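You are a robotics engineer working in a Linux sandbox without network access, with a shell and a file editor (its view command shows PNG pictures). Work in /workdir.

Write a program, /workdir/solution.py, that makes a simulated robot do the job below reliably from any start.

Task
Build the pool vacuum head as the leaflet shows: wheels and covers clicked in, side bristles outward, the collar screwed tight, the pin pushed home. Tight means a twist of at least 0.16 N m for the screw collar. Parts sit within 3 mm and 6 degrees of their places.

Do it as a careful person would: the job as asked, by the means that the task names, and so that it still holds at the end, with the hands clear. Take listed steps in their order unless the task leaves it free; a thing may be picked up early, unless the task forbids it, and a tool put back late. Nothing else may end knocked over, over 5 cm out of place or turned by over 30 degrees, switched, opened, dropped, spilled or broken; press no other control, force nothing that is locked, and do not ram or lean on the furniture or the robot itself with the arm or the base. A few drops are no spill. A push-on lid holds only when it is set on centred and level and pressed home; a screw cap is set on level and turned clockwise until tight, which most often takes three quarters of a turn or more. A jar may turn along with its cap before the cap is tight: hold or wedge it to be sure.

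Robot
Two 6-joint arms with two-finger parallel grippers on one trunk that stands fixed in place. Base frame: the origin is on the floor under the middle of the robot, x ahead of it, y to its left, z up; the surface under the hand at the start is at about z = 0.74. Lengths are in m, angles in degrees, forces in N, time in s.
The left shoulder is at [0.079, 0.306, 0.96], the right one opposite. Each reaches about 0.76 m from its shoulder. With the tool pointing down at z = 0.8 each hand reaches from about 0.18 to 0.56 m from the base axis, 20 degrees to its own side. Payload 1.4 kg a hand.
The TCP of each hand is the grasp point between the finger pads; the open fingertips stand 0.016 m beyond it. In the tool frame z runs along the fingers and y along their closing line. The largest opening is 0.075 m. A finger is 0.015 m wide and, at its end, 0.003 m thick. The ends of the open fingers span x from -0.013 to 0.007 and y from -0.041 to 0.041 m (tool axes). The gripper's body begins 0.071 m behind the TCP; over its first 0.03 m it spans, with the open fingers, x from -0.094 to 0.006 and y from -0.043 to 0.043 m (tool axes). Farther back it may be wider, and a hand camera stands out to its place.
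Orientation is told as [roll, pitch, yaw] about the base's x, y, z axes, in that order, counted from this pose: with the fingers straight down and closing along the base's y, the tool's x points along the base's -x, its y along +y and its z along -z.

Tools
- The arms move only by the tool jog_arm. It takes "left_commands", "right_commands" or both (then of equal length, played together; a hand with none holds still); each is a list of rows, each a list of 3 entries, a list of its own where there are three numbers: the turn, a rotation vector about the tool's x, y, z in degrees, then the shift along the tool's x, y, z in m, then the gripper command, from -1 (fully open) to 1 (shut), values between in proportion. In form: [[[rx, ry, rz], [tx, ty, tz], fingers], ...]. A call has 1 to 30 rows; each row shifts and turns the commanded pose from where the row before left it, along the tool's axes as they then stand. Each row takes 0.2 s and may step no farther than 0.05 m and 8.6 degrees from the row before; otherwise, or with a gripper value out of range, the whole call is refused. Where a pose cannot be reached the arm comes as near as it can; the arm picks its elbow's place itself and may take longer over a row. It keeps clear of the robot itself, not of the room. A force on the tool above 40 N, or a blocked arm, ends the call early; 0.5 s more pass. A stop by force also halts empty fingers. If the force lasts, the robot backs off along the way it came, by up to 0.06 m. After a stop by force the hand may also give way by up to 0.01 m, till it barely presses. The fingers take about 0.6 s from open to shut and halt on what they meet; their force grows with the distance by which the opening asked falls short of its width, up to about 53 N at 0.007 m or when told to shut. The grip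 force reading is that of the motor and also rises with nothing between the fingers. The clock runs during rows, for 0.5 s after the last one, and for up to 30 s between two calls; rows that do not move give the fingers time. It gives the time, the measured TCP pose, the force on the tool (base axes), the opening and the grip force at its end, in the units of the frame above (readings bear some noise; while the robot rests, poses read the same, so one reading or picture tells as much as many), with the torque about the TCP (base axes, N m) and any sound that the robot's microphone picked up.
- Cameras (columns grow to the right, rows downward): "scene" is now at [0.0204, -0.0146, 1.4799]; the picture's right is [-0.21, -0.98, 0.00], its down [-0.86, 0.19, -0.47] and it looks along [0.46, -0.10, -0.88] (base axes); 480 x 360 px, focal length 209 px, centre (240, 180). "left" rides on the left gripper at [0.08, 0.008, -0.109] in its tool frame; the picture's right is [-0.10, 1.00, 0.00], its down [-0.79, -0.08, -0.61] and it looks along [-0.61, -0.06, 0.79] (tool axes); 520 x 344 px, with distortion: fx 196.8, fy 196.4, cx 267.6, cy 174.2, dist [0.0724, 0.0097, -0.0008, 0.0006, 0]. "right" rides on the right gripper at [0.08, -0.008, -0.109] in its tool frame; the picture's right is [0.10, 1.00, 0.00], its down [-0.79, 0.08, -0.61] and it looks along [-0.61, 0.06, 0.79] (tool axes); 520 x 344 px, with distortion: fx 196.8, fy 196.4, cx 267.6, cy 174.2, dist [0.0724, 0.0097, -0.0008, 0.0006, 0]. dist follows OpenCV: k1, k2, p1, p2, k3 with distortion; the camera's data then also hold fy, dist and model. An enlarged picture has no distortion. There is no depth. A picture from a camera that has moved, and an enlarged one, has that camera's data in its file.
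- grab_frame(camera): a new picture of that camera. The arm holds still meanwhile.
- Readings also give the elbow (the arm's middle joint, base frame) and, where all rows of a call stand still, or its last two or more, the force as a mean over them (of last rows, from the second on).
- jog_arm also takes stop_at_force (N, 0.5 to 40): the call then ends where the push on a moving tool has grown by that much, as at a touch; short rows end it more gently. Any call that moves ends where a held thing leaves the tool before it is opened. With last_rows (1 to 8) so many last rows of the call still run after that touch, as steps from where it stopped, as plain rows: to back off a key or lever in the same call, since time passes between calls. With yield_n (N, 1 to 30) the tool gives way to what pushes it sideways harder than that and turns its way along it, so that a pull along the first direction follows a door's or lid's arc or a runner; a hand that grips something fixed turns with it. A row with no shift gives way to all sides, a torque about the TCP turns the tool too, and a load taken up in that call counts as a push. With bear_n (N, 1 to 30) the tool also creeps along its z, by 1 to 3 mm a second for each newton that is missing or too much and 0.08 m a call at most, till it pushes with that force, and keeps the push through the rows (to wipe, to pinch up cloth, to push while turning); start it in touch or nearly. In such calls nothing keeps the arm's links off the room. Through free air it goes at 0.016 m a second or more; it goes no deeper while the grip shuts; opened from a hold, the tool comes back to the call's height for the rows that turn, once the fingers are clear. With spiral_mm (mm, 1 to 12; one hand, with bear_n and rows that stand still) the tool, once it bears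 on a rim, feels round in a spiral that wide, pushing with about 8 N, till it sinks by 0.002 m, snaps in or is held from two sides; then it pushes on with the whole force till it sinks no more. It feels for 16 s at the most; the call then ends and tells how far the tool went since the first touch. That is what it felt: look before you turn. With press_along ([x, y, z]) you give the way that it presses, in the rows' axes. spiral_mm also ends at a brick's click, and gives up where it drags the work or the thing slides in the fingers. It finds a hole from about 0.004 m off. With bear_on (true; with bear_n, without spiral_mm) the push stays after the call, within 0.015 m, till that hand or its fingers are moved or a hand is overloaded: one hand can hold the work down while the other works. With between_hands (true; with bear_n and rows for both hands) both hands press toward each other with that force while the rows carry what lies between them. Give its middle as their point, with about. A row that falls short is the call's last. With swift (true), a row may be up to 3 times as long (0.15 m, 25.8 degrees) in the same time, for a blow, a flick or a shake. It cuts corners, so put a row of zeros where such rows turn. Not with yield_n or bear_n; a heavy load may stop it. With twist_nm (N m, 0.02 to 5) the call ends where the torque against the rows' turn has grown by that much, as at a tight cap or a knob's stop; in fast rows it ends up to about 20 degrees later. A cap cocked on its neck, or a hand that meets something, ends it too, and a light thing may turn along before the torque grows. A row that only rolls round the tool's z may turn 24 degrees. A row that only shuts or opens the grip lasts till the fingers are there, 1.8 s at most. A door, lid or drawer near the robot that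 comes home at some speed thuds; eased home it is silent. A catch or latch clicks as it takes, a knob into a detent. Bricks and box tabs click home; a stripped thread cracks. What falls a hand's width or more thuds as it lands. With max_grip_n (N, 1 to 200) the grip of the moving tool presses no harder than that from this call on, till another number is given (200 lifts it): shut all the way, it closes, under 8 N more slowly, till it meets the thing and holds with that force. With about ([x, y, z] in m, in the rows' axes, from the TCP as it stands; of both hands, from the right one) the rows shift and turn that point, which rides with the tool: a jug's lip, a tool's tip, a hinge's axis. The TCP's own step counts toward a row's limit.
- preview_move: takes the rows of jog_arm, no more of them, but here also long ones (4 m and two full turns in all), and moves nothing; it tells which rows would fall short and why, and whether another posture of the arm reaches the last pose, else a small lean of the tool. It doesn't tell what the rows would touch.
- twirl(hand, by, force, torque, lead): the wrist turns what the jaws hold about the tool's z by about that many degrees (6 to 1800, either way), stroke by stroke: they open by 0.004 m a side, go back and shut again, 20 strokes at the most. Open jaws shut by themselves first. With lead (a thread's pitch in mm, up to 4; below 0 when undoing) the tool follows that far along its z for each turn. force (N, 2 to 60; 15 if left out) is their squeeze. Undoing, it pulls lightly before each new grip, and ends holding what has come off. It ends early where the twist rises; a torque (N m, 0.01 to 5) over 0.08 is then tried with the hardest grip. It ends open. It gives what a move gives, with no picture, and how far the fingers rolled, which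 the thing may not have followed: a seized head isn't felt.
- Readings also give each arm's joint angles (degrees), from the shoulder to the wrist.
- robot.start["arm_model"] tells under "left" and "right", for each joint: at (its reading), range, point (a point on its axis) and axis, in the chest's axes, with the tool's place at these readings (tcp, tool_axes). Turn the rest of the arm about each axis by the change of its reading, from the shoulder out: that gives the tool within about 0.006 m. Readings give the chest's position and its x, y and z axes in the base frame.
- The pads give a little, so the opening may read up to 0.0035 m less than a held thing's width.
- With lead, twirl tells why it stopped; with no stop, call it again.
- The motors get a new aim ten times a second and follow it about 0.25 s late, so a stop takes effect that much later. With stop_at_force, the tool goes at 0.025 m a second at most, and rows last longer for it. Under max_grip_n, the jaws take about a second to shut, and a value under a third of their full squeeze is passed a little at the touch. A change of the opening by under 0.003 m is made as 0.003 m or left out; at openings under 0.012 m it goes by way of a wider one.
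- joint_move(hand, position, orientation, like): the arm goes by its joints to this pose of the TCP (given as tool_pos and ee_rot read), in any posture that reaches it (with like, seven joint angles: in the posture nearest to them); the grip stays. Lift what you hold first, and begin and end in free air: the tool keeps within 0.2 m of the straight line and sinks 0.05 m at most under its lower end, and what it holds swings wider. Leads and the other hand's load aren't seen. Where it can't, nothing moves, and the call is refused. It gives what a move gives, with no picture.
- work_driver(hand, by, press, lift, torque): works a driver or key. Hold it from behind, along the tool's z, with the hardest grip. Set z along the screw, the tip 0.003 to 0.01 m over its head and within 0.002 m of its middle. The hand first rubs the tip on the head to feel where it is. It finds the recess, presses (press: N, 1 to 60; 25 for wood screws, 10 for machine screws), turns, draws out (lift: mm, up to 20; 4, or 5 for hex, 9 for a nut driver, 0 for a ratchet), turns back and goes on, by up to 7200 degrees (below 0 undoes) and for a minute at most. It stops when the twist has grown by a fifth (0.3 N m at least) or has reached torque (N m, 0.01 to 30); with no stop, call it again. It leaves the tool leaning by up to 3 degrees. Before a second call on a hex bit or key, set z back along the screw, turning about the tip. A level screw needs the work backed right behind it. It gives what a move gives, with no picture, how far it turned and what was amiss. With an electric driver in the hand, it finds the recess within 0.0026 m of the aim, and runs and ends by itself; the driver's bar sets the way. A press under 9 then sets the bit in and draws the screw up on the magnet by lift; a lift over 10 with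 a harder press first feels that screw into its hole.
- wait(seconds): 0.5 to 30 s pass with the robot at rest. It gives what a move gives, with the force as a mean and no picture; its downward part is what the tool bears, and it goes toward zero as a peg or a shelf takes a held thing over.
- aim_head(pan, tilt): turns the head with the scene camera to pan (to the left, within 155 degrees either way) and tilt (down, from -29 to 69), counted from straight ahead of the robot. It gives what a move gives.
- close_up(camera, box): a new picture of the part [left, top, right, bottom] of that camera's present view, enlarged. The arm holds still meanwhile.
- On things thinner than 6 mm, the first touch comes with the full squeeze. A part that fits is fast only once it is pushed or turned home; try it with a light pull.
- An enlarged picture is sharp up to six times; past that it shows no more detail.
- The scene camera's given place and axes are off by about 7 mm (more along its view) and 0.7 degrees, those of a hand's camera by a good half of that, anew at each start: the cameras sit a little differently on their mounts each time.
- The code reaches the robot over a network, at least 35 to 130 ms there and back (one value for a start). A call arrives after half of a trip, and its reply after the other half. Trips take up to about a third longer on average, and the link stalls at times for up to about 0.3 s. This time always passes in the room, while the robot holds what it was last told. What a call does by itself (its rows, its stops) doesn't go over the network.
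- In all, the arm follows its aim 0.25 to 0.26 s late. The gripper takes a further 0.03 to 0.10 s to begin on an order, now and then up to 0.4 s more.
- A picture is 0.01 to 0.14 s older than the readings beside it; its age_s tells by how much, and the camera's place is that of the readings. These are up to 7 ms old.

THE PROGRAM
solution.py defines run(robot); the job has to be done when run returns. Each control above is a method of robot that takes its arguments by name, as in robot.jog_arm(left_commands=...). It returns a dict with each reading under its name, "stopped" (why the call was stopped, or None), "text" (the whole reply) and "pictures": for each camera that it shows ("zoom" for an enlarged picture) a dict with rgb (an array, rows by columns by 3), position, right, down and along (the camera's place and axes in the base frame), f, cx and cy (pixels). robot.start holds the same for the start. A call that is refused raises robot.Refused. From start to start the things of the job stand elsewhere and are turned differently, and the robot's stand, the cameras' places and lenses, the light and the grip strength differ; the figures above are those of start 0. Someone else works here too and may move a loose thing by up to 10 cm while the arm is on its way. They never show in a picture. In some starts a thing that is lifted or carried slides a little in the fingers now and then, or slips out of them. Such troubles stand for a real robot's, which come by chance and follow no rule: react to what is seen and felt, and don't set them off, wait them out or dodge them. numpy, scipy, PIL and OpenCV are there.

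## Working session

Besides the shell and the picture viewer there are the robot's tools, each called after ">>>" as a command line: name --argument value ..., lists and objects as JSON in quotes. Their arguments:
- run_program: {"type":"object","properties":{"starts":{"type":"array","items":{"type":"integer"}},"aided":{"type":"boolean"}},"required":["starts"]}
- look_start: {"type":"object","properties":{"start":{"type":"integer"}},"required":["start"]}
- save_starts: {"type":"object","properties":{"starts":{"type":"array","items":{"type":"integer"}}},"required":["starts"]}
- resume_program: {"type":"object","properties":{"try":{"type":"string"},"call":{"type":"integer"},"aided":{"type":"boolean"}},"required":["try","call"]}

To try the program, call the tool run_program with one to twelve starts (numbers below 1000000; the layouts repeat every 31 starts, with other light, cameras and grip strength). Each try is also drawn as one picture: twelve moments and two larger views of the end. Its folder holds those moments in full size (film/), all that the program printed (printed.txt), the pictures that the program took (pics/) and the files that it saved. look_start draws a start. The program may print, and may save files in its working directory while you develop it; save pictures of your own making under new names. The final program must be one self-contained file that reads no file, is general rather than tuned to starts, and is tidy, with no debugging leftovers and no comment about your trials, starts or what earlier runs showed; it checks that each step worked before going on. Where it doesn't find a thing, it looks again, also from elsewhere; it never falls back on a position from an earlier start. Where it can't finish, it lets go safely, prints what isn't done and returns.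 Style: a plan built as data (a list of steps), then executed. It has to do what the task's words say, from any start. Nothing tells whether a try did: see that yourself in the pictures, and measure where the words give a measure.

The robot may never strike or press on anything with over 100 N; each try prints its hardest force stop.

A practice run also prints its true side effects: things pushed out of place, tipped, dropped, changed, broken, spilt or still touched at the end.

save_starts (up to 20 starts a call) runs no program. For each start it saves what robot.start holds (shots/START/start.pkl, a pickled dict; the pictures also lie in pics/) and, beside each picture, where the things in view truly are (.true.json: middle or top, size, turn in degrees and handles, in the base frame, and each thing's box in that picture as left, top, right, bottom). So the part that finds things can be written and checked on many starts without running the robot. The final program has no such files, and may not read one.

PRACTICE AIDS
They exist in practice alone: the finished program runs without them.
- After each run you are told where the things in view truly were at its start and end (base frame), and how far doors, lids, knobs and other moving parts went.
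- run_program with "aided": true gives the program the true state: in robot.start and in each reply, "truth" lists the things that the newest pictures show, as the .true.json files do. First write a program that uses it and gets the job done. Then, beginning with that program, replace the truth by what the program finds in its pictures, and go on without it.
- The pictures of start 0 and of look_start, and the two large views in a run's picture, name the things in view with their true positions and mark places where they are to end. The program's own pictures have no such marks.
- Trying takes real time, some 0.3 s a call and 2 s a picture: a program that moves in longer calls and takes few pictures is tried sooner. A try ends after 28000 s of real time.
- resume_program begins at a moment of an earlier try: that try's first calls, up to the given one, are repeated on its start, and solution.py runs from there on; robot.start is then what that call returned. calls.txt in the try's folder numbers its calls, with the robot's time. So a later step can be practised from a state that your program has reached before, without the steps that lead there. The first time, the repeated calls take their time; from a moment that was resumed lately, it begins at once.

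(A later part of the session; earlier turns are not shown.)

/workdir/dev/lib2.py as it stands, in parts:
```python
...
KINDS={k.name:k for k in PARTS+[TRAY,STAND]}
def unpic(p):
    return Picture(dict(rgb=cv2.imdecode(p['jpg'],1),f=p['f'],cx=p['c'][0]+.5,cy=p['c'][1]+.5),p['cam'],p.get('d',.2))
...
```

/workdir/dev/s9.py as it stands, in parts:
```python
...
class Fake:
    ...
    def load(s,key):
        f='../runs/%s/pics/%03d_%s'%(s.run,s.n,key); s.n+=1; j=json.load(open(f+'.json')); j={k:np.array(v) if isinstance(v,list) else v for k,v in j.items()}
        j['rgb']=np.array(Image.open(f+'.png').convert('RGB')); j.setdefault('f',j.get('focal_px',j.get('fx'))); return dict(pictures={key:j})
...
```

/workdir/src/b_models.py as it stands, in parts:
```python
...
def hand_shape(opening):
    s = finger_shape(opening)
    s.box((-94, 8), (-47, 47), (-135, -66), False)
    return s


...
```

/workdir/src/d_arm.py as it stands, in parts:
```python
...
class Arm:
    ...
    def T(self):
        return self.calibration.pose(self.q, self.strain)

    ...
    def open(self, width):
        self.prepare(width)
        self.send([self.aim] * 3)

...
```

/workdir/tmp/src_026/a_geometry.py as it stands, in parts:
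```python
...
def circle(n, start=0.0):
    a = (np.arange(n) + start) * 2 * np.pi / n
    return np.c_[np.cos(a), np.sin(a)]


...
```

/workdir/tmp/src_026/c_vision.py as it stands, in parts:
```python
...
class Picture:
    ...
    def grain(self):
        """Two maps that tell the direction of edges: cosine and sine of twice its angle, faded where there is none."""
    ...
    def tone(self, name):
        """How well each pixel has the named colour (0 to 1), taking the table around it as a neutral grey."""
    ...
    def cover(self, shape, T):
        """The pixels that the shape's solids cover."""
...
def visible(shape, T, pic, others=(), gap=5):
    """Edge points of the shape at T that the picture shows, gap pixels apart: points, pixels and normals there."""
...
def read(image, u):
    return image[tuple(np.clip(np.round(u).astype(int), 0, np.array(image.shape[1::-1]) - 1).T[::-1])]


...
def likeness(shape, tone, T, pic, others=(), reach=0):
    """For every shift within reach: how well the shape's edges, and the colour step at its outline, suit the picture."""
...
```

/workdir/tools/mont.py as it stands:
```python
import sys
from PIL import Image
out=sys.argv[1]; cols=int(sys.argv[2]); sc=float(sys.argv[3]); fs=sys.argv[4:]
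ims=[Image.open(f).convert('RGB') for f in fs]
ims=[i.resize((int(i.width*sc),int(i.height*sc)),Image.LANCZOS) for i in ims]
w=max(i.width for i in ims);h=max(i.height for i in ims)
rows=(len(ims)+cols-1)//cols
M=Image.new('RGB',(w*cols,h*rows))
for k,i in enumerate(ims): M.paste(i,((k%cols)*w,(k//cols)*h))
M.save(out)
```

View /workdir/tmp/m.png

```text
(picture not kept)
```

```bash
cd /workdir; sed -n '/^def fit(/,$p' src/c_vision.py
```

```text
def fit(shape, T, pics, info, others=(), reaches=(3, 1.2, 0.5), prior=None, tone=None):
    """Fits the shape to the pictures, or to a tone in them; what it shows of itself is found anew halfway."""
    prior, half = T if prior is None else prior, (len(reaches) + 1) // 2
    for part in filter(None, (reaches[:half], reaches[half:])):
        T, quality = Outline(shape, T, pics, others, tone).fit(T, info, part, prior)
    return T, quality


def measure(shape, T, pics, info, others, prior=None):
    """Fits the shape to the pictures from about T, taking care not to settle on a neighbouring edge."""
    prior = T if prior is None else prior
    T = Outline(shape, T, pics, others).best([T], info, 2.5, 0.04, prior)[0]
    return fit(shape, T, pics, info, others, (1.2, 0.6), prior)


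def blobs(pic, kind, free, count):
    """The pixels in the free part of the picture at which patches of the kind's tone stand out most."""
    size = (0.05 if kind is DECK else 0.008) * pic.f / pic.distance
    tone = pic.tone(kind.tone) + (0.7 * pic.tone('dark') if kind.tone == 'white' else 0)
    tone = cv2.medianBlur(tone, 5)
    if kind is not DECK:
        tone = cv2.morphologyEx(tone, cv2.MORPH_TOPHAT, np.ones((int(9 * size),) * 2))
    tone = cv2.GaussianBlur(tone * free, (0, 0), size)
    rows, columns = np.nonzero((tone > 0.1) & (tone == cv2.dilate(tone, np.ones((int(size * 2) * 2 + 1,) * 2))))
    peaks = []
    for u in np.c_[columns, rows][np.argsort(-tone[rows, columns])].astype(float):
        if len(peaks) < count and all(norm(u - other) > 2.5 * size for other in peaks):
            peaks.append(u)
    return peaks


def bristliness(T, pic, others):
    """How well a brush at T suits the picture in where it is navy or striped, and where plain."""
    total = 0.0
    for row, bristly in BRUSH_ROWS:
        u = pic.project(apply(T, row[in_view(BRUSH.shape, T, row, pic, others)]))
        if len(u) > 8:
            stripes = np.median(abs(np.diff(np.log(read(pic.image, u).mean(1) + 10))))
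            seen = max(ramp(stripes, 0.06, 0.12), read(pic.tone('navy'), u).mean())
            total += len(u) / len(row) * (seen - 0.5 if bristly else -seen)
    return total / 4


def rating(kind, T, quality, pic, others):
    """How plainly the picture shows the thing at T: by the fit, the edges, the outline's colour and the inside's."""
    edges, outline = likeness(kind.shape, kind.tone, T, pic, others).ravel()
    inside = cv2.mean(pic.tone(kind.tone), pic.cover(kind.shape, T))[0]
    return float(quality + edges + 0.5 * outline + 0.5 * inside + (kind is BRUSH and bristliness(T, pic, others)))


def match(kind, guesses, pic, others, reach, tries=3, info=belief((6, 6, 2), (1, 1, 10))):
    """The best poses of a thing that lies within reach of one of the guesses: (rating, pose), best first."""
    found = []
    for _, T in search(kind.shape, kind.tone, guesses, pic, others, reach)[:tries]:
        T, quality = fit(kind.shape, T, [pic], info, others, (5, 3, 2))
        found.append((rating(kind, T, quality, pic, others), T))
    return sorted(found, key=lambda f: -f[0])


def share_seen(shape, T, pic, others):
    """The share of the shape's edges that neither other things nor the picture's border cut off."""
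    eye = apply(inv(T), pic.T[:3, 3])
    points = shape.samples(eye, 4 / pic.scale(T[:3, 3]))[0]
    return len(visible(shape, T, pic, others, 4)[0]) / max(1, (~shape.hides(points, eye)).sum())


def mosaic(robot):
    """The scene camera's view of the table, enlarged piece by piece and matched in brightness."""
    robot.aim_head(pan=0, tilt=60)
    whole = robot.grab_frame(camera='scene')['pictures']['scene']['rgb'].astype(np.float32)
    height, width = whole.shape[0] // 4, whole.shape[1] // 4
    shots, tiles = [], []
    for top, left in grid(np.arange(2) * height + whole.shape[0] * 5 // 18, np.arange(4) * width).tolist():
        shots.append(robot.close_up(camera='scene', box=[left, top, left + width, top + height])['pictures']['zoom'])
        small = cv2.resize(shots[-1]['rgb'], (width, height), interpolation=cv2.INTER_AREA)
        gain = np.median((whole[top:top + height, left:left + width] + 5) / (small + 5.0), (0, 1))
        tiles.append(np.clip(shots[-1]['rgb'] * gain, 0, 255).astype(np.uint8))
    shot = dict(shots[0], rgb=np.vstack([np.hstack(tiles[:4]), np.hstack(tiles[4:])]))
    return Picture(shot, given_pose(shot), (shot['position'][2] - TABLE) * 1.15)
```

```bash
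cd /workdir; sed -n '1,/^def fit(/p' src/c_vision.py
```

```text
# ---------------------------------------------------------------- pictures

def ramp(v, lo, hi):
    return np.clip((v - lo) / (hi - lo), 0, 1)


def given_pose(shot):
    axes = np.array([shot['right'], shot['down'], shot['along']]).T
    return pose(shot['position'], Rotation.from_matrix(axes).as_matrix())


class Picture:
    """A picture without distortion, taken from pose T, of things about `distance` away."""

    def __init__(self, shot, T, distance):
        self.rgb, self.f, self.T, self.distance = shot['rgb'], shot['f'], T, distance
        self.centre = np.array([shot['cx'], shot['cy']]) - 0.5
        self.size = np.array(self.rgb.shape[1::-1])
        self.image = cv2.GaussianBlur(self.rgb.astype(np.float32), (0, 0), 0.7)
        self.maps = {}

    def pixels(self, C):
        return C[..., :2] / np.maximum(C[..., 2:], 1e-3) * self.f + self.centre

    def project(self, P):
        return self.pixels(apply(inv(self.T), P))

    def rays(self, u):
        return np.concatenate([(u - self.centre) / self.f, np.ones_like(u[..., :1])], -1) @ self.T[:3, :3].T

    def on_plane(self, u, point, normal=UP):
        rays = self.rays(u)
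        return self.T[:3, 3] + rays * (np.dot(point - self.T[:3, 3], normal) / (rays @ normal))[..., None]

    def ground(self, z):
        """For every pixel, the point at that height which it shows; far away where it looks over it."""
        rays = self.rays(np.dstack(np.meshgrid(*(np.arange(n, dtype=float) for n in self.size))))
        return self.T[:3, 3] + rays * ((z - self.T[2, 3]) / np.minimum(rays[..., 2:], -0.01))

    def scale(self, point):
        """Pixels to the metre at that point."""
        return self.f / max(0.08, self.T[:3, 2] @ (point - self.T[:3, 3]))

    def grain(self):
        """Two maps that tell the direction of edges: cosine and sine of twice its angle, faded where there is none."""
        if 'grain' not in self.maps:
            soft = cv2.GaussianBlur(np.sqrt(self.image + 4) * 16, (0, 0), 0.9)
            gx, gy = cv2.Sobel(soft, -1, 1, 0) / 8, cv2.Sobel(soft, -1, 0, 1) / 8
            xx, yy, xy = (gx * gx).sum(2), (gy * gy).sum(2), (gx * gy).sum(2)
            self.maps['grain'] = (xx - yy) / (xx + yy + 30), 2 * xy / (xx + yy + 30)
        return self.maps['grain']

    def tone(self, name):
        """How well each pixel has the named colour (0 to 1), taking the table around it as a neutral grey."""
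        if name not in self.maps:
            if 'relative' not in self.maps:
                small = cv2.resize(self.rgb, None, fx=0.125, fy=0.125, interpolation=cv2.INTER_AREA)
                plain = (np.ptp(small, axis=2) < 0.22 * small.max(2)) & (small.max(2) > 70)
                small[~plain] = np.median(small[plain], 0) if plain.any() else 150
                ground = cv2.medianBlur(small, min(99, int(0.008 * self.f / self.distance) * 2 + 1))
                ground = cv2.resize(cv2.blur(ground.astype(np.float32), (3, 3)), tuple(self.size))
                r, g, b = cv2.split(np.log(self.image + 10) - np.log(ground + 10))
                self.maps['relative'] = g, r - g, g - b
            self.maps[name] = TONES[name](*self.maps['relative']).astype(np.float32)
        return self.maps[name]

    def cover(self, shape, T):
        """The pixels that the shape's solids cover."""
        mask = np.zeros(self.rgb.shape[:2], np.uint8)
        for corners in shape.corners:
            u = np.clip(self.project(apply(T, corners)), -4000, 4000)
            cv2.fillConvexPoly(mask, cv2.convexHull(np.round(u * 16).astype(np.int32)), 1, shift=4)
        return mask


def neutral(red, yellow):
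    return ramp(np.hypot(red, yellow), 0.35, 0.2)


def deck_blue(light, red, yellow):
    return ramp(-red - yellow, 0.7, 1.0) * ramp(light, -1.5, -1.0)


TONES = {
    'blue': lambda light, red, yellow: ramp(-red - yellow, 0.35, 0.7),
    'navy': lambda light, red, yellow: ramp(-red - yellow, 0.35, 0.6) * (1 - deck_blue(light, red, yellow)),
    'yellow': lambda light, red, yellow: ramp(yellow - red, 0.3, 0.55) * ramp(red, 0.6, 0.45) * ramp(yellow, 0, 0.3),
    'orange': lambda light, red, yellow: ramp(red, 0.38, 0.55) * ramp(yellow - 0.5 * red, -0.1, 0.1),
    'red': lambda light, red, yellow: ramp(red, 0.5, 0.8) * ramp(yellow - 0.5 * red, 0.1, -0.1),
    'card': lambda light, red, yellow: ramp(red + yellow, 0.3, 0.5) * ramp(red, 0.6, 0.45) * ramp(yellow, 1.0, 0.8),
    'white': lambda light, red, yellow: ramp(light, 0.03, 0.25) * neutral(red, yellow),
    'grey': lambda light, red, yellow: ramp(-red - yellow, 0.025, 0.065) * neutral(red, yellow) * ramp(light, -1.4, -1),
    'dark': lambda light, red, yellow: (ramp(-light - 2 * yellow, 0.3, 0.7) * ramp(red, 0.5, 0.3)
                                        * (1 - deck_blue(light, red, yellow))),
}


def in_view(shape, T, P, pic, others):
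    """The indices of those of the shape's points P that the picture shows."""
    C = apply(inv(pic.T) @ T, P)
    u = pic.pixels(C)
    i = np.flatnonzero((C[:, 2] > 0.02) & (u > 3).all(1) & (u < pic.size - 4).all(1))
    for other, at in others:
        i = i[~other.hides(apply(inv(at) @ T, P[i]), apply(inv(at), pic.T[:3, 3]), 0.6 * MM)]
    return i[~shape.hides(P[i], apply(inv(T), pic.T[:3, 3]))]


def visible(shape, T, pic, others=(), gap=5):
    """Edge points of the shape at T that the picture shows, gap pixels apart: points, pixels and normals there."""
    P, tangent = shape.samples(apply(inv(T), pic.T[:3, 3]), gap / pic.scale(T[:3, 3]))
    i, M = in_view(shape, T, P, pic, others), inv(pic.T) @ T
    C = apply(M, P)
    u = pic.pixels(C)
    t = (pic.pixels(C[i] + 1e-4 * tangent[i] @ M[:3, :3].T) - u[i]) * C[i, 2:] / (1e-4 * pic.f)
    length = np.linalg.norm(t, axis=1)
    keep = length > 0.2
    return P[i[keep]], u[i[keep]], t[keep, ::-1] * [-1, 1] / length[keep, None]


def read(image, u):
    return image[tuple(np.clip(np.round(u).astype(int), 0, np.array(image.shape[1::-1]) - 1).T[::-1])]


def window_sum(image, u, weights, reach):
    """For every shift within reach, the weighted sum of the image at the shifted pixels u."""
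    if not len(u):
        return np.zeros((2 * reach + 1, 2 * reach + 1), np.float32)
    u = np.round(u).astype(int)
    lo, hi = u.min(0), u.max(0) + 1
    kernel = np.zeros((hi - lo)[::-1], np.float32)
    np.add.at(kernel, tuple((u - lo).T[::-1]), weights)
    patch = cv2.warpAffine(image, np.float32([[1, 0, reach - lo[0]], [0, 1, reach - lo[1]]]),
                           tuple(hi - lo + 2 * reach), flags=cv2.INTER_NEAREST)
    return cv2.matchTemplate(patch, kernel, cv2.TM_CCORR)


def likeness(shape, tone, T, pic, others=(), reach=0):
    """For every shift within reach: how well the shape's edges, and the colour step at its outline, suit the picture."""
    _, u, n = visible(shape, T, pic, others, 3)
    if len(u) < 8:
        return np.zeros((2, 2 * reach + 1, 2 * reach + 1))
    cos, sin = pic.grain()
    edges = (window_sum(cos, u, n[:, 0] ** 2 - n[:, 1] ** 2, reach) + window_sum(sin, u, 2 * n[:, 0] * n[:, 1], reach))
    mask = pic.cover(shape, T)
    inward = read(mask, u + 2 * n).astype(np.float32) - read(mask, u - 2 * n)
    colour = window_sum(pic.tone(tone), np.r_[u + 2 * n, u - 2 * n], np.r_[inward, -inward], reach)
    return np.array([edges / len(u), colour / max(8, abs(inward).sum())])


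def search(shape, tone, guesses, pic, others, reach, normal=UP):
    """Slides each guessed pose by up to reach (m) in the plane of that normal; gives (score, pose), best first."""
    found = []
    for T in guesses:
        pixels = int(np.ceil(reach * pic.scale(T[:3, 3])))
        fall = np.linspace(-1, 1, 2 * pixels + 1) ** 2
        score = likeness(shape, tone, T, pic, others, pixels).sum(0) - 0.04 * (fall + fall[:, None])
        shift = np.array(np.unravel_index(score.argmax(), score.shape)[::-1]) - pixels
        seen = visible(shape, T, pic, (), 12)[0]
        middle = apply(T, seen.mean(0)) if len(seen) else T[:3, 3]
        found.append((score.max(), shifted(T, pic.on_plane(pic.project(middle) + shift, middle, normal) - middle)))
    return sorted(found, key=lambda f: -f[0])


def search_views(kind, point, pics, others, reach):
    """The poses, within reach of the point and above the table, that suit several pictures best at once."""
    places, found = point + grid(*[np.linspace(-reach, reach, 25)] * 3), []
    shifts = [pic.project(places) - pic.project(point) for pic in pics]
    for R in kind.tumbles():
        scores = -50 * np.maximum(0, kind.lying(R, 0, 0, -3 * MM)[2, 3] - places[:, 2])
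        for pic, shift in zip(pics, shifts):
            pixels = int(abs(shift).max()) + 1
            image = likeness(kind.shape, kind.tone, pose(point, R), pic, others, pixels).sum(0)
            scores += read(cv2.blur(cv2.dilate(image, np.ones((3, 3))), (3, 3)), shift + pixels)
        found.append((scores.max(), pose(places[scores.argmax()], R)))
    return [T for _, T in sorted(found, key=lambda f: -f[0])]


def edge_marks(image, u, n, reach):
    """The strongest steps of colour along the normals n: their offsets in pixels and their strengths."""
    along = np.arange(-reach - 2, reach + 3, dtype=np.float32)
    steps = []
    for side in (-1.5, 0, 1.5):
        xy = ((u + side * n[:, ::-1] * [1, -1])[:, None] + along[:, None] * n[:, None]).astype(np.float32)
        v = cv2.remap(image, xy, None, cv2.INTER_LINEAR, borderMode=cv2.BORDER_REPLICATE).reshape(*xy.shape[:2], -1)
        steps.append((v[:, 2:] - v[:, :-2]) * 4 / np.sqrt(v.mean(1, keepdims=True) + 4))
    m = np.linalg.norm(sum(steps) / 3, axis=2) - 0.5 * np.linalg.norm(steps[0] - steps[2], axis=2)
    a, b, c = m[:, :-2], m[:, 1:-1], m[:, 2:]
    peak = np.where((b > a) & (b >= c) & (b > 1.6), b, 0)
    place = along[2:-2] + np.clip(0.5 * (a - c) / np.minimum(a - 2 * b + c, -1e-6), -0.5, 0.5)
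    best = np.argsort(-peak * np.exp(-0.5 * (along[2:-2] / reach) ** 2), axis=1)[:, :4]
    return np.take_along_axis(place, best, 1), np.take_along_axis(peak, best, 1)


def choose_marks(residual, strength, sigma):
    """For each edge point the mark that suits it best: its residual and its weight."""
    weight = strength / (strength + 5) * np.exp(-0.5 * (residual / sigma) ** 2)
    best = weight.argmax(1)[:, None]
    return np.take_along_axis(residual, best, 1)[:, 0], np.take_along_axis(weight, best, 1)[:, 0]


def slopes(pic, T, P, n):
    """The pixels of the shape's points P, and how a shift and a turn of the shape move them along their normals."""
    arms = P @ T[:3, :3].T
    C = apply(inv(pic.T), arms + T[:3, 3])
    g = np.c_[n, -(n * C[:, :2]).sum(1) / C[:, 2]] * (pic.f / C[:, 2:]) @ pic.T[:3, :3].T
    return pic.pixels(C), np.c_[g, np.cross(arms, g)]


def belief(shift, turn, R=np.eye(3)):
    """The information matrix of a pose that is known to so many mm and degrees along and about the axes R."""
    A = np.kron(np.eye(2), R)
    return A @ np.diag(np.r_[np.ones(3) * shift * MM, np.ones(3) * turn * DEG] ** -2) @ A.T


class Outline:
    """The edges of a shape that some pictures show from about the pose T; with a tone, its silhouette in that tone."""

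    def __init__(self, shape, T, pics, others=(), tone=None, gap=5):
        self.views = []
        for pic in pics:
            P, u, n = visible(shape, T, pic, others, gap)
            if tone and len(P):
                mask = pic.cover(shape, T)
                outer = read(mask, u + 2 * n) != read(mask, u - 2 * n)
                P, n = P[outer], n[outer]
            if len(P):
                self.views.append((pic, pic.tone(tone) * 80 + 20 if tone else pic.image, P, n))

    def best(self, starts, info, step, margin, prior=None):
        """The best fit from these starts, and from hops of `step` mm as long as they better it by the margin."""
        best = (starts[0], -1.0)
        for _ in range(5):
            found = max((self.fit(T, info, (3, 1.5, 0.8), prior) for T in starts), key=lambda f: f[1])
            if found[1] < best[1] + margin:
                break
            best, starts = found, [shifted(found[0], d * step * MM) for d in np.r_[np.eye(3), -np.eye(3)]]
        return best

    def fit(self, T, info, reaches, prior=None):
        """Moves the shape till its edges lie on those of the pictures, which are sought within the reaches (mm)
        in turn. Gives the pose and how well it fits (0 to 1)."""
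        prior, quality = T if prior is None else prior, 0.0
        for reach in reaches if self.views else ():
            marks = []
            for pic, image, P, n in self.views:
                u, pixels = pic.project(apply(T, P)), max(2, round(reach * MM * pic.scale(apply(T, P.mean(0)))))
                marks.append((pic, P, u, n, pixels, *edge_marks(image, u, n, pixels)))
            for share in np.geomspace(0.6, 0.25, 5):
                H, b, weights = info.copy(), info @ offset(T, prior), []
                for pic, P, u, n, pixels, place, strength in marks:
                    now, J = slopes(pic, T, P, n)
                    sigma = max(0.7, share * pixels)
                    residual, weight = choose_marks(place - ((now - u) * n).sum(1)[:, None], strength, sigma)
                    k = weight / (2 * sigma) ** 2
                    H += (J.T * k) @ J
                    b += J.T @ (k * residual)
                    weights.append(weight)
                T = moved(T, np.linalg.solve(H, b))
            quality = np.concatenate(weights).sum() / max(30, sum(map(len, weights)))
        return T, float(quality)


def fit(shape, T, pics, info, others=(), reaches=(3, 1.2, 0.5), prior=None, tone=None):
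```

```bash
cd /workdir/dev; cat > /tmp/r2.py <<'E'
from lib2 import *
import scipy.linalg
def weakest(shape,T,pic,others):
    _,u,n=visible(shape,T,pic,others,3)
    if len(u)<8: return 0.,0.
    cos,sin=pic.grain(); a=read(cos,u)*(n[:,0]**2-n[:,1]**2)+read(sin,u)*2*n[:,0]*n[:,1]
    d=circle(12)[:6]; w=(n@d.T)**8
    return (a@w/(w.sum(0)+1e-9))[w.sum(0)>0.08*len(u)*0.3].min(), scipy.linalg.eigvalsh((n.T*a)@n,n.T@n+1e-6*np.eye(2))[0]
R=[]
for f in sorted(glob.glob('../runs/02[167]_*/data.pkl')):
    D=pickle.load(open(f,'rb'))
    for x in D['fits']:
        if x['stage']=='inspect':
            K=KINDS[x['name']]; pic=unpic(x); others=[(hand_shape(x['w']),x['tool'])]
            e,o=likeness(K.shape,K.tone,x['T'],pic,others).ravel(); ins=cv2.mean(pic.tone(K.tone),pic.cover(K.shape,x['T']))[0]
            R.append((f[8:20].strip('/'),x['n'],x['name'],*x['q'],e,o,ins,*weakest(K.shape,x['T'],pic,others)))
pickle.dump(R,open('/tmp/r2.pkl','wb'))
for name in KINDS:
    A=np.array([r[3:] for r in R if r[2]==name])
    if len(A): print(name,len(A),'score',np.percentile(A[:,0],[1,5,50]),'w8',np.percentile(A[:,5],[1,5,50]),'eig',np.percentile(A[:,6],[1,5,50]))
W=sorted([r for r in R if r[2]=='wheel'],key=lambda r:r[-1])
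for r in W[:64]: print(r[0][4:],r[1],np.array(r[3:]))
E
PYTHONPATH=.:$PYTHONPATH python /tmp/r2.py
```

```text
wheel 455 score [0.33 0.88 1.45] w8 [-0.17 -0.01  0.5 ] eig [-0.15 -0.    0.52]
weight 492 score [1.   1.56 1.94] w8 [0.32 0.4  0.58] eig [0.32 0.42 0.6 ]
cover 332 score [1.8  2.04 2.47] w8 [0.46 0.59 0.8 ] eig [0.6  0.71 0.8 ]
brush 268 score [0.82 1.26 2.15] w8 [-0.    0.17  0.51] eig [0.04 0.2  0.52]
ring 114 score [1.06 1.65 2.19] w8 [0.33 0.47 0.69] eig [0.38 0.51 0.71]
swivel 70 score [0.87 0.95 1.37] w8 [0.34 0.41 0.51] eig [0.37 0.42 0.56]
collar 90 score [1.68 1.82 2.13] w8 [0.29 0.37 0.62] eig [0.34 0.4  0.67]
fork 126 score [0.3  0.44 1.18] w8 [-0.02 -0.    0.4 ] eig [0.01 0.02 0.48]
pin 119 score [0.94 1.67 1.9 ] w8 [0.04 0.17 0.55] eig [0.06 0.28 0.56]
start202 81 [ 1.1   0.5   0.59  0.    0.   -0.26 -0.24]
start205 37 [ 0.89  0.44  0.45 -0.    0.   -0.21 -0.2 ]
start205 34 [ 0.85  0.42  0.43 -0.    0.   -0.21 -0.2 ]
start202 82 [ 1.06  0.5   0.57  0.01  0.   -0.2  -0.19]
start202 84 [ 1.2   0.56  0.64 -0.    0.   -0.18 -0.17]
start202 83 [ 1.1   0.51  0.58  0.01  0.   -0.17 -0.14]
start202 85 [ 1.05  0.45  0.59 -0.    0.   -0.15 -0.12]
start205 84 [ 1.04  0.35  0.47  0.01  0.42 -0.1  -0.09]
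start205 80 [ 1.06  0.36  0.46  0.04  0.47 -0.09 -0.09]
start205 83 [ 0.86  0.42  0.44 -0.    0.   -0.07 -0.07]
start205 36 [ 0.88  0.42  0.46 -0.    0.   -0.07 -0.06]
start191 86 [ 0.58  0.27  0.29 -0.    0.   -0.07 -0.06]
start202 86 [ 0.95  0.4   0.52 -0.01  0.   -0.08 -0.06]
start205 35 [ 0.85  0.4   0.45  0.    0.   -0.05 -0.05]
start205 85 [ 0.87  0.42  0.45 -0.    0.   -0.04 -0.04]
start202 41 [ 1.14  0.46  0.54 -0.03  0.32 -0.04 -0.04]
start191 84 [ 1.02  0.42  0.44 -0.33  0.66 -0.02 -0.02]
start190 25 [ 0.23  0.08  0.14 -0.    0.   -0.07 -0.02]
start202 40 [ 0.99  0.4   0.43 -0.05  0.37 -0.02 -0.02]
start202 39 [ 0.7   0.25  0.32  0.01  0.23 -0.02 -0.02]
start156 65 [ 0.28  0.11  0.14 -0.    0.04 -0.06 -0.01]
start191 82 [ 0.88  0.23  0.23  0.36  0.62 -0.01 -0.01]
start191 85 [ 0.95  0.39  0.4  -0.21  0.52 -0.01 -0.  ]
start93 46 [ 0.2   0.11  0.15 -0.15  0.03 -0.   -0.  ]
start202 45 [ 1.09  0.47  0.62 -0.01  0.   -0.01  0.  ]
start202 44 [ 1.14  0.52  0.62 -0.    0.   -0.01  0.  ]
start191 83 [1.25 0.35 0.35 0.44 0.65 0.01 0.01]
start202 42 [ 1.14  0.48  0.55 -0.01  0.23  0.02  0.02]
start202 43 [ 1.18  0.54  0.64 -0.01  0.    0.02  0.02]
start194 25 [ 0.19  0.08  0.11 -0.    0.   -0.04  0.03]
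start187 49 [0.66 0.19 0.22 0.26 0.2  0.03 0.03]
start196 30 [0.36 0.15 0.19 0.   0.   0.03 0.04]
start104 41 [0.3  0.08 0.13 0.01 0.17 0.03 0.05]
start198 40 [1.07 0.49 0.51 0.   0.   0.06 0.06]
start198 42 [ 0.92  0.44  0.48 -0.    0.    0.08  0.08]
start205 81 [0.97 0.42 0.46 0.01 0.18 0.09 0.09]
start198 43 [0.53 0.24 0.41 0.   0.   0.07 0.09]
start168 65 [0.84 0.29 0.42 0.04 0.2  0.12 0.13]
start205 82 [0.86 0.32 0.43 0.01 0.22 0.14 0.14]
start205 86 [0.6  0.15 0.2  0.07 0.4  0.08 0.14]
start198 41 [0.55 0.19 0.2  0.   0.   0.11 0.16]
start97 112 [0.81 0.33 0.32 0.16 0.17 0.24 0.27]
start96 45 [1.49 0.53 0.55 0.25 0.52 0.27 0.27]
start93 73 [1.44 0.55 0.55 0.25 0.44 0.3  0.29]
start93 72 [1.45 0.44 0.5  0.39 0.58 0.29 0.29]
start204 65 [1.22 0.46 0.53 0.06 0.4  0.3  0.3 ]
start196 56 [0.81 0.32 0.35 0.12 0.16 0.28 0.3 ]
start101 27 [1.23 0.47 0.46 0.18 0.43 0.32 0.32]
start187 72 [1.29 0.46 0.46 0.32 0.4  0.32 0.33]
start103 27 [1.12 0.45 0.43 0.12 0.36 0.34 0.34]
start205 88 [1.26 0.46 0.46 0.25 0.4  0.35 0.34]
start194 61 [1.15 0.41 0.4  0.27 0.41 0.33 0.35]
start205 110 [1.45 0.53 0.51 0.25 0.57 0.36 0.36]
start194 62 [0.97 0.42 0.42 0.1  0.17 0.35 0.36]
start103 26 [1.38 0.46 0.48 0.32 0.54 0.36 0.36]
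start194 47 [1.25 0.45 0.53 0.15 0.38 0.36 0.36]
start97 113 [0.85 0.42 0.39 0.05 0.04 0.35 0.36]
start187 71 [1.65 0.56 0.61 0.37 0.61 0.37 0.37]
start200 41 [1.59 0.57 0.55 0.36 0.57 0.35 0.37]
start98 46 [1.15 0.44 0.44 0.27 0.24 0.34 0.37]
start191 26 [1.37 0.56 0.55 0.34 0.17 0.38 0.37]
start101 97 [1.14 0.44 0.43 0.24 0.31 0.37 0.37]
start103 25 [1.61 0.48 0.56 0.42 0.67 0.37 0.37]
start196 35 [1.16 0.43 0.44 0.34 0.23 0.37 0.38]
```

```bash
cd /workdir/dev; cat > /tmp/r3.py <<'E'
from lib2 import *
R=pickle.load(open('/tmp/r2.pkl','rb')); fs=[]
for r in sorted(R,key=lambda r:(r[2],r[-1])):
    if r[2]!='wheel' and r[-1]<0.28 and r[3]>0.7*KINDS[r[2]].plain and r[4]>0.22:
        print(r[0],r[1],r[2],np.array(r[3:])); fs+=glob.glob('../runs/%s/ov/%03d_*'%(r[0],r[1]))
os.system('python ../tools/mont.py ../tmp/m.png 5 0.6 '+' '.join(fs[:25]))
E
PYTHONPATH=.:$PYTHONPATH python /tmp/r3.py; head -30 t1.py; head -12 t2.py
```

```text
021_start101 419 brush [1.28 0.28 0.33 0.3  0.97 0.01 0.06]
021_start109 305 brush [1.32 0.38 0.38 0.19 0.95 0.   0.09]
021_start109 306 brush [ 1.34  0.35  0.38  0.29  0.94 -0.03  0.1 ]
021_start109 307 brush [1.2  0.28 0.37 0.22 0.92 0.09 0.14]
021_start109 362 brush [1.18 0.28 0.26 0.32 0.97 0.17 0.17]
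021_start109 363 brush [1.24 0.3  0.28 0.34 0.98 0.18 0.19]
021_start101 292 brush [1.31 0.37 0.29 0.23 0.85 0.16 0.2 ]
021_start109 225 brush [1.3  0.34 0.34 0.23 0.92 0.08 0.2 ]
021_start109 361 brush [1.25 0.31 0.32 0.28 0.95 0.21 0.21]
021_start109 224 brush [1.32 0.35 0.33 0.32 0.93 0.23 0.23]
021_start101 291 brush [1.34 0.36 0.27 0.35 0.83 0.19 0.24]
021_start101 287 brush [1.15 0.35 0.31 0.29 0.7  0.24 0.26]
027_start187 217 cover [1.52 0.4  0.43 0.44 0.9  0.26 0.28]
021_start104 491 fork [ 0.72  0.27  0.27  0.25  0.15 -0.02  0.03]
021_start104 488 fork [0.74 0.27 0.23 0.29 0.16 0.02 0.06]
021_start104 483 fork [0.79 0.27 0.32 0.19 0.14 0.18 0.18]
027_start198 458 pin [1.04 0.28 0.42 0.14 0.5  0.02 0.03]
026_start159 180 pin [1.7  0.38 0.44 0.59 0.89 0.12 0.17]
026_start159 182 pin [1.76 0.38 0.53 0.66 0.9  0.2  0.21]
027_start198 466 pin [1.83 0.5  0.52 0.61 0.81 0.17 0.27]
026_start159 186 pin [1.77 0.38 0.56 0.68 0.91 0.25 0.28]
026_start166 53 weight [1.32 0.29 0.29 0.54 0.93 0.12 0.24]
026_start166 55 weight [1.88 0.66 0.74 0.17 0.78 0.17 0.24]
027_start191 182 weight [1.21 0.44 0.43 0.42 0.35 0.27 0.27]
from lib2 import *
for run,t0,t1 in (('024_start128',990,1030),('024_start141',888,915)):
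    D=pickle.load(open(f'../runs/{run}/data.pkl','rb'))
    ev=[(m['t'],'move',(m['goal']-m['q0'])/DEG,(m['q']-m['q0'])/DEG) for m in D['moves'] if t0<=m['t']<=t1]+[(k['t'],'kick',k['turns']/DEG,k['got']/DEG) for k in D['kicks'] if t0<=k['t']<=t1]
    for e in sorted(ev,key=lambda e:e[0]): print('%.0f'%e[0],*e[1:])
    print()
from lib2 import *
S=pickle.load(open('../runs/021_start103/state/11.pkl','rb'))
class R: pass
r=R(); st=S['start']; r.start=dict(st, pictures={k: dict(v, rgb=np.zeros(v['rgb'], np.uint8)) for k, v in st['pictures'].items()})
w=Job(r); b=w.bench
for a,s in zip(w.arms,S['arms']): a.calibration.use(s['cal']); a.q=s['q']
b.deck,b.middle=S['deck'],S['middle']; b.loose=[Thing(KINDS[n],T) for n,T in S['loose']]; b.fitted=[Thing(KINDS[n],T) for n,T in S['fitted']]
for t in b.loose: print(t.kind.name,t.T[:3,3]*1e3)
print(w.arms[1].chain.root)
```

View /workdir/tmp/m.png

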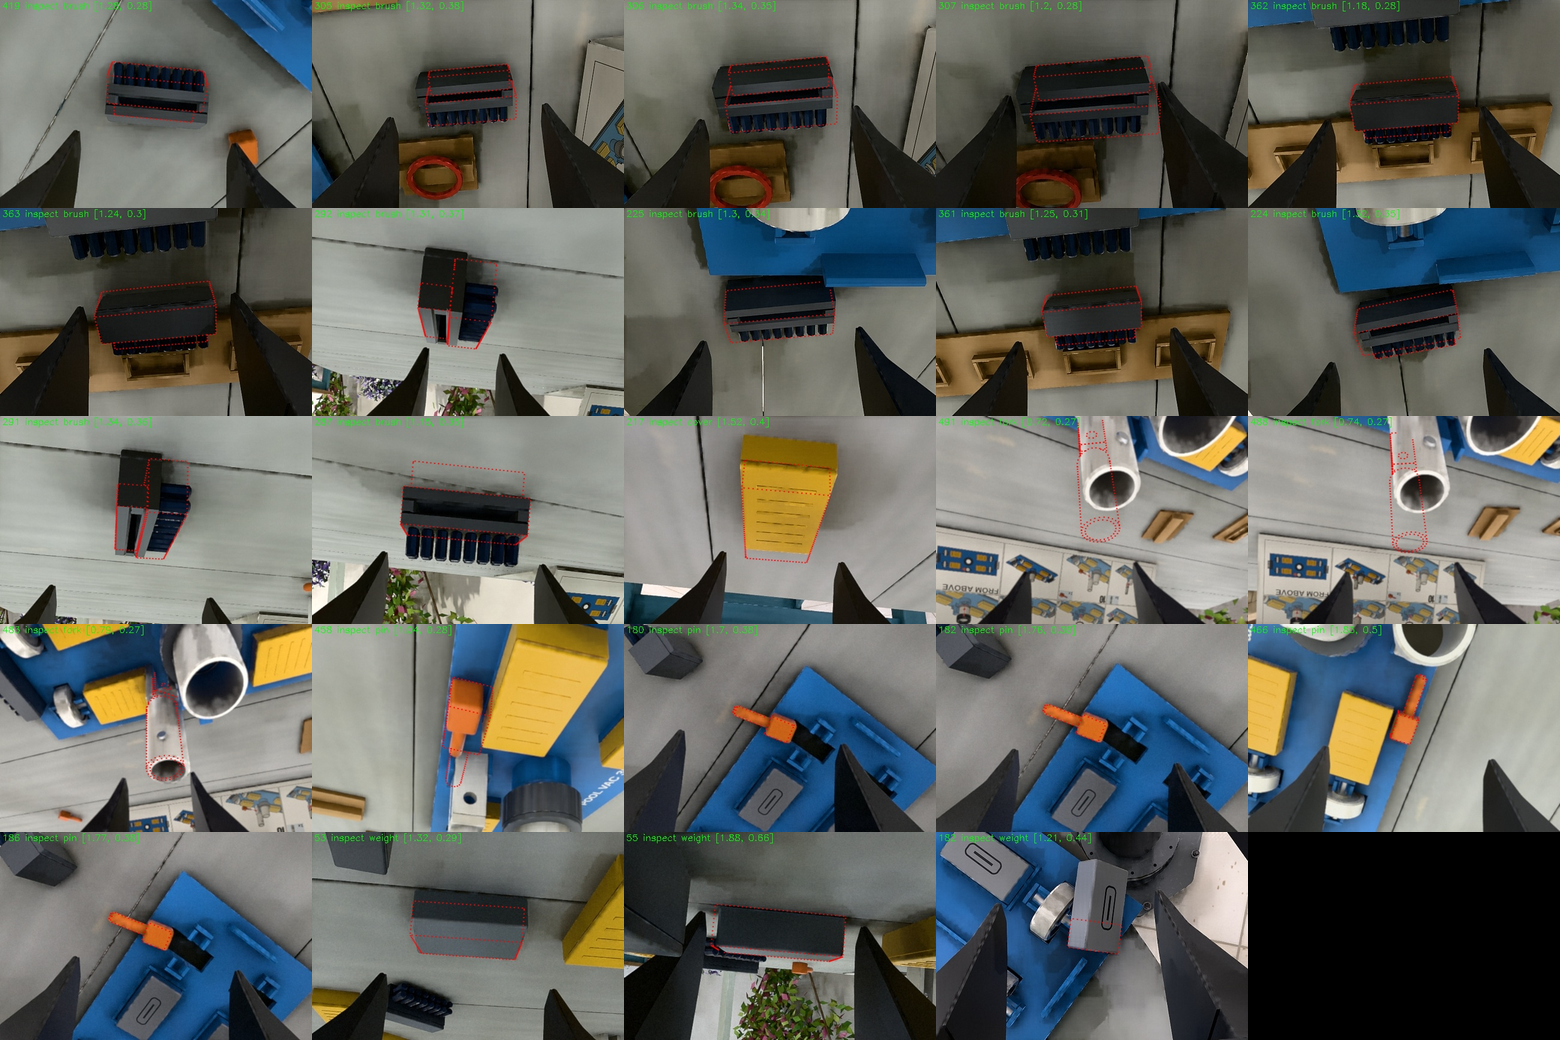

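```bash
cd /workdir/dev; ls -t | head -50 | tr '\n' ' '; grep -l "survey(" *.py | tr '\n' ' '; ls ../shots | tr '\n' ' '
```

```text
mockd.py hooks.py x25.py t2.py t1.py x24.py mock.py s10.py s9.py s8.py s7.py s6.py s5.py s4.py s3.py s2.py x22.py s1.py r1.py full.py x21.py q8.py q7.py q6.py q5.py lib2.py q4.py q3.py q2.py q1.py p5.py x20.py p4.py p3.py p2.py p1.py x19.py mockx.py o1.py n7.py n8.py n6.py x18.py n5.py n4.py n3.py n2.py n1.py m2.py m1.py main1.py 0 1 10 11 12 13 14 15 16 17 18 19 2 3 4 5 6 7 8 9 # Notes (dev)
```

```bash
cd /workdir/dev; grep -l "scene.pkl" *.py | tr '\n' ' '; ls ../runs/*/scene.pkl | wc -l; f=$(grep -l "overview" *.py | xargs ls -t | grep -v -E "mock|hooks" | head -3); echo $f; for g in $f; do wc -l $g; done; cat $(echo $f | cut -d' ' -f1) | head -40
```

```text
h10.py h11.py h13.py h5.py h6.py h7.py h9.py j6.py mock.py v4.py x2.py x6.py x_scene.py 24
s9.py h13.py j6.py
21 s9.py
23 h13.py
26 j6.py
from lib2 import *
import lib2, json
from PIL import Image
lib2.note=lambda *a: print('  ',*a)
class Fake:
    def __init__(s,run,n): s.run,s.n=run,n
    def aim_head(s,**k): pass
    def load(s,key):
        f='../runs/%s/pics/%03d_%s'%(s.run,s.n,key); s.n+=1; j=json.load(open(f+'.json')); j={k:np.array(v) if isinstance(v,list) else v for k,v in j.items()}
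        j['rgb']=np.array(Image.open(f+'.png').convert('RGB')); j.setdefault('f',j.get('focal_px',j.get('fx'))); return dict(pictures={key:j})
    def grab_frame(s,camera): return s.load('scene')
    def close_up(s,camera,box): return s.load('zoom')
if __name__=='__main__':
  for st in sys.argv[1:]:
    run='021_start'+st; N=sorted(int(os.path.basename(f).split('_')[0]) for f in glob.glob('../runs/%s/pics/*_scene.png'%run))[1:]
    T=[float(l.split()[1]) for l in open('../runs/%s/calls.txt'%run) if 'aim_head' in l]; C=[int(l.split()[0]) for l in open('../runs/%s/calls.txt'%run) if 'aim_head' in l]
    S=[pickle.load(open(f,'rb')) for f in sorted(glob.glob('../runs/%s/state/*.pkl'%run))]; B=Bench(None); B.survey=lambda *a:None; print(run)
    for n,c in list(zip(N,C))[:5]:
        s=[s for s in S if s['calls']<c]
        if s: B.fitted=[Thing(KINDS[k],M) for k,M in s[-1]['fitted']]; B.deck=s[-1]['deck']
        B.robot=Fake(run,n); print(n,len(B.fitted),end=''); B.overview()
```

```bash
cd /workdir/dev; cat h13.py; python - <<'E'
import json,glob
for f in glob.glob('../shots/3/pics/*.true.json'):
    j=json.load(open(f)); print(f,len(j),str(j)[:300])
E
```

```text
from lib2 import *
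import lib2
for st in map(int,sys.argv[1:]):
    D=pickle.load(open(f'../runs/009_start{st}/scene.pkl','rb')); m=mosaic0(D); pic=Picture(m,given_pose(m),.85)
    lib2.mosaic=lambda r: pic
    class Rb: start=pickle.load(open(f'../shots/{st-31}/start.pkl','rb'))
    w=Job(Rb); B=w.bench; B.overview(); out=[]; t0=time.time()
    for k in PARTS:
        L=[t for t in B.loose if t.kind is k]
        if not L: continue
        mid=np.mean([t.T for t in L],0); s=k.name[:3]+':'
        for seat in sorted(k.seats,key=lambda S:-apart(B.deck@S,mid))[:len(L)]:
            r=Route(B,w.arms,k,seat); th=r.choose([t for t in B.loose if t.kind is k]); c,arm,hold,tool=r.pick(th); B.loose.remove(th)
            try: arm.q=arm.calibration.joints(tool); T,ok=r.place(arm,hold); s+=' %s%.1f%s'%(arm.side[0],c,'' if ok else '*')
            except Trouble: s+=' X'
            B.fitted.append(Thing(k,seat))
            if k is COLLAR:
                lib2.note=lambda *a: out.append('screw '+a[1]+a[2][0]+str(a[3].round()))
                try: best_hold(w.arms,None,[B.deck@pose(seat[:3,3]+UP*2*MM,rz(a*DEG)) for a in range(90,-91,-10)],COLLAR.pinches,Relief(B.obstacles(B.fitted[-1])),7)
                except Trouble: pass
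                lib2.note=lambda *a: None
        out.append(s)
    print(st,B.deck[:2,3],' '.join(out),'%.0fs'%(time.time()-t0))
../shots/3/pics/000_scene.true.json 2 {'time_s': 0.0, 'things': [{'name': 'vacuum head deck', 'centre': [0.381, 0.035, 0.771], 'size': [0.36, 0.15, 0.063], 'yaw': -90.0, 'tilt': 0, 'foot_top_z': [0.74, 0.803], 'box': [180, 152, 289, 198]}, {'name': 'ballast weight', 'centre': [0.612, 0.455, 0.748], 'size': [0.054, 0.03, 0.017], 'yaw': -
../shots/3/pics/000_right.true.json 2 {'time_s': 0.0, 'things': [{'name': 'vacuum head deck', 'centre': [0.381, 0.035, 0.771], 'size': [0.36, 0.15, 0.063], 'yaw': -90.0, 'tilt': 0, 'foot_top_z': [0.74, 0.803], 'box': [391, 108, 553, 199]}, {'name': 'ballast weight', 'centre': [0.612, 0.455, 0.748], 'size': [0.054, 0.03, 0.017], 'yaw': -
../shots/3/pics/000_left.true.json 2 {'time_s': 0.0, 'things': [{'name': 'vacuum head deck', 'centre': [0.381, 0.035, 0.771], 'size': [0.36, 0.15, 0.063], 'yaw': -90.0, 'tilt': 0, 'foot_top_z': [0.74, 0.803], 'box': [-4, 21, 287, 164]}, {'name': 'ballast weight', 'centre': [0.612, 0.455, 0.748], 'size': [0.054, 0.03, 0.017], 'yaw': -56
```

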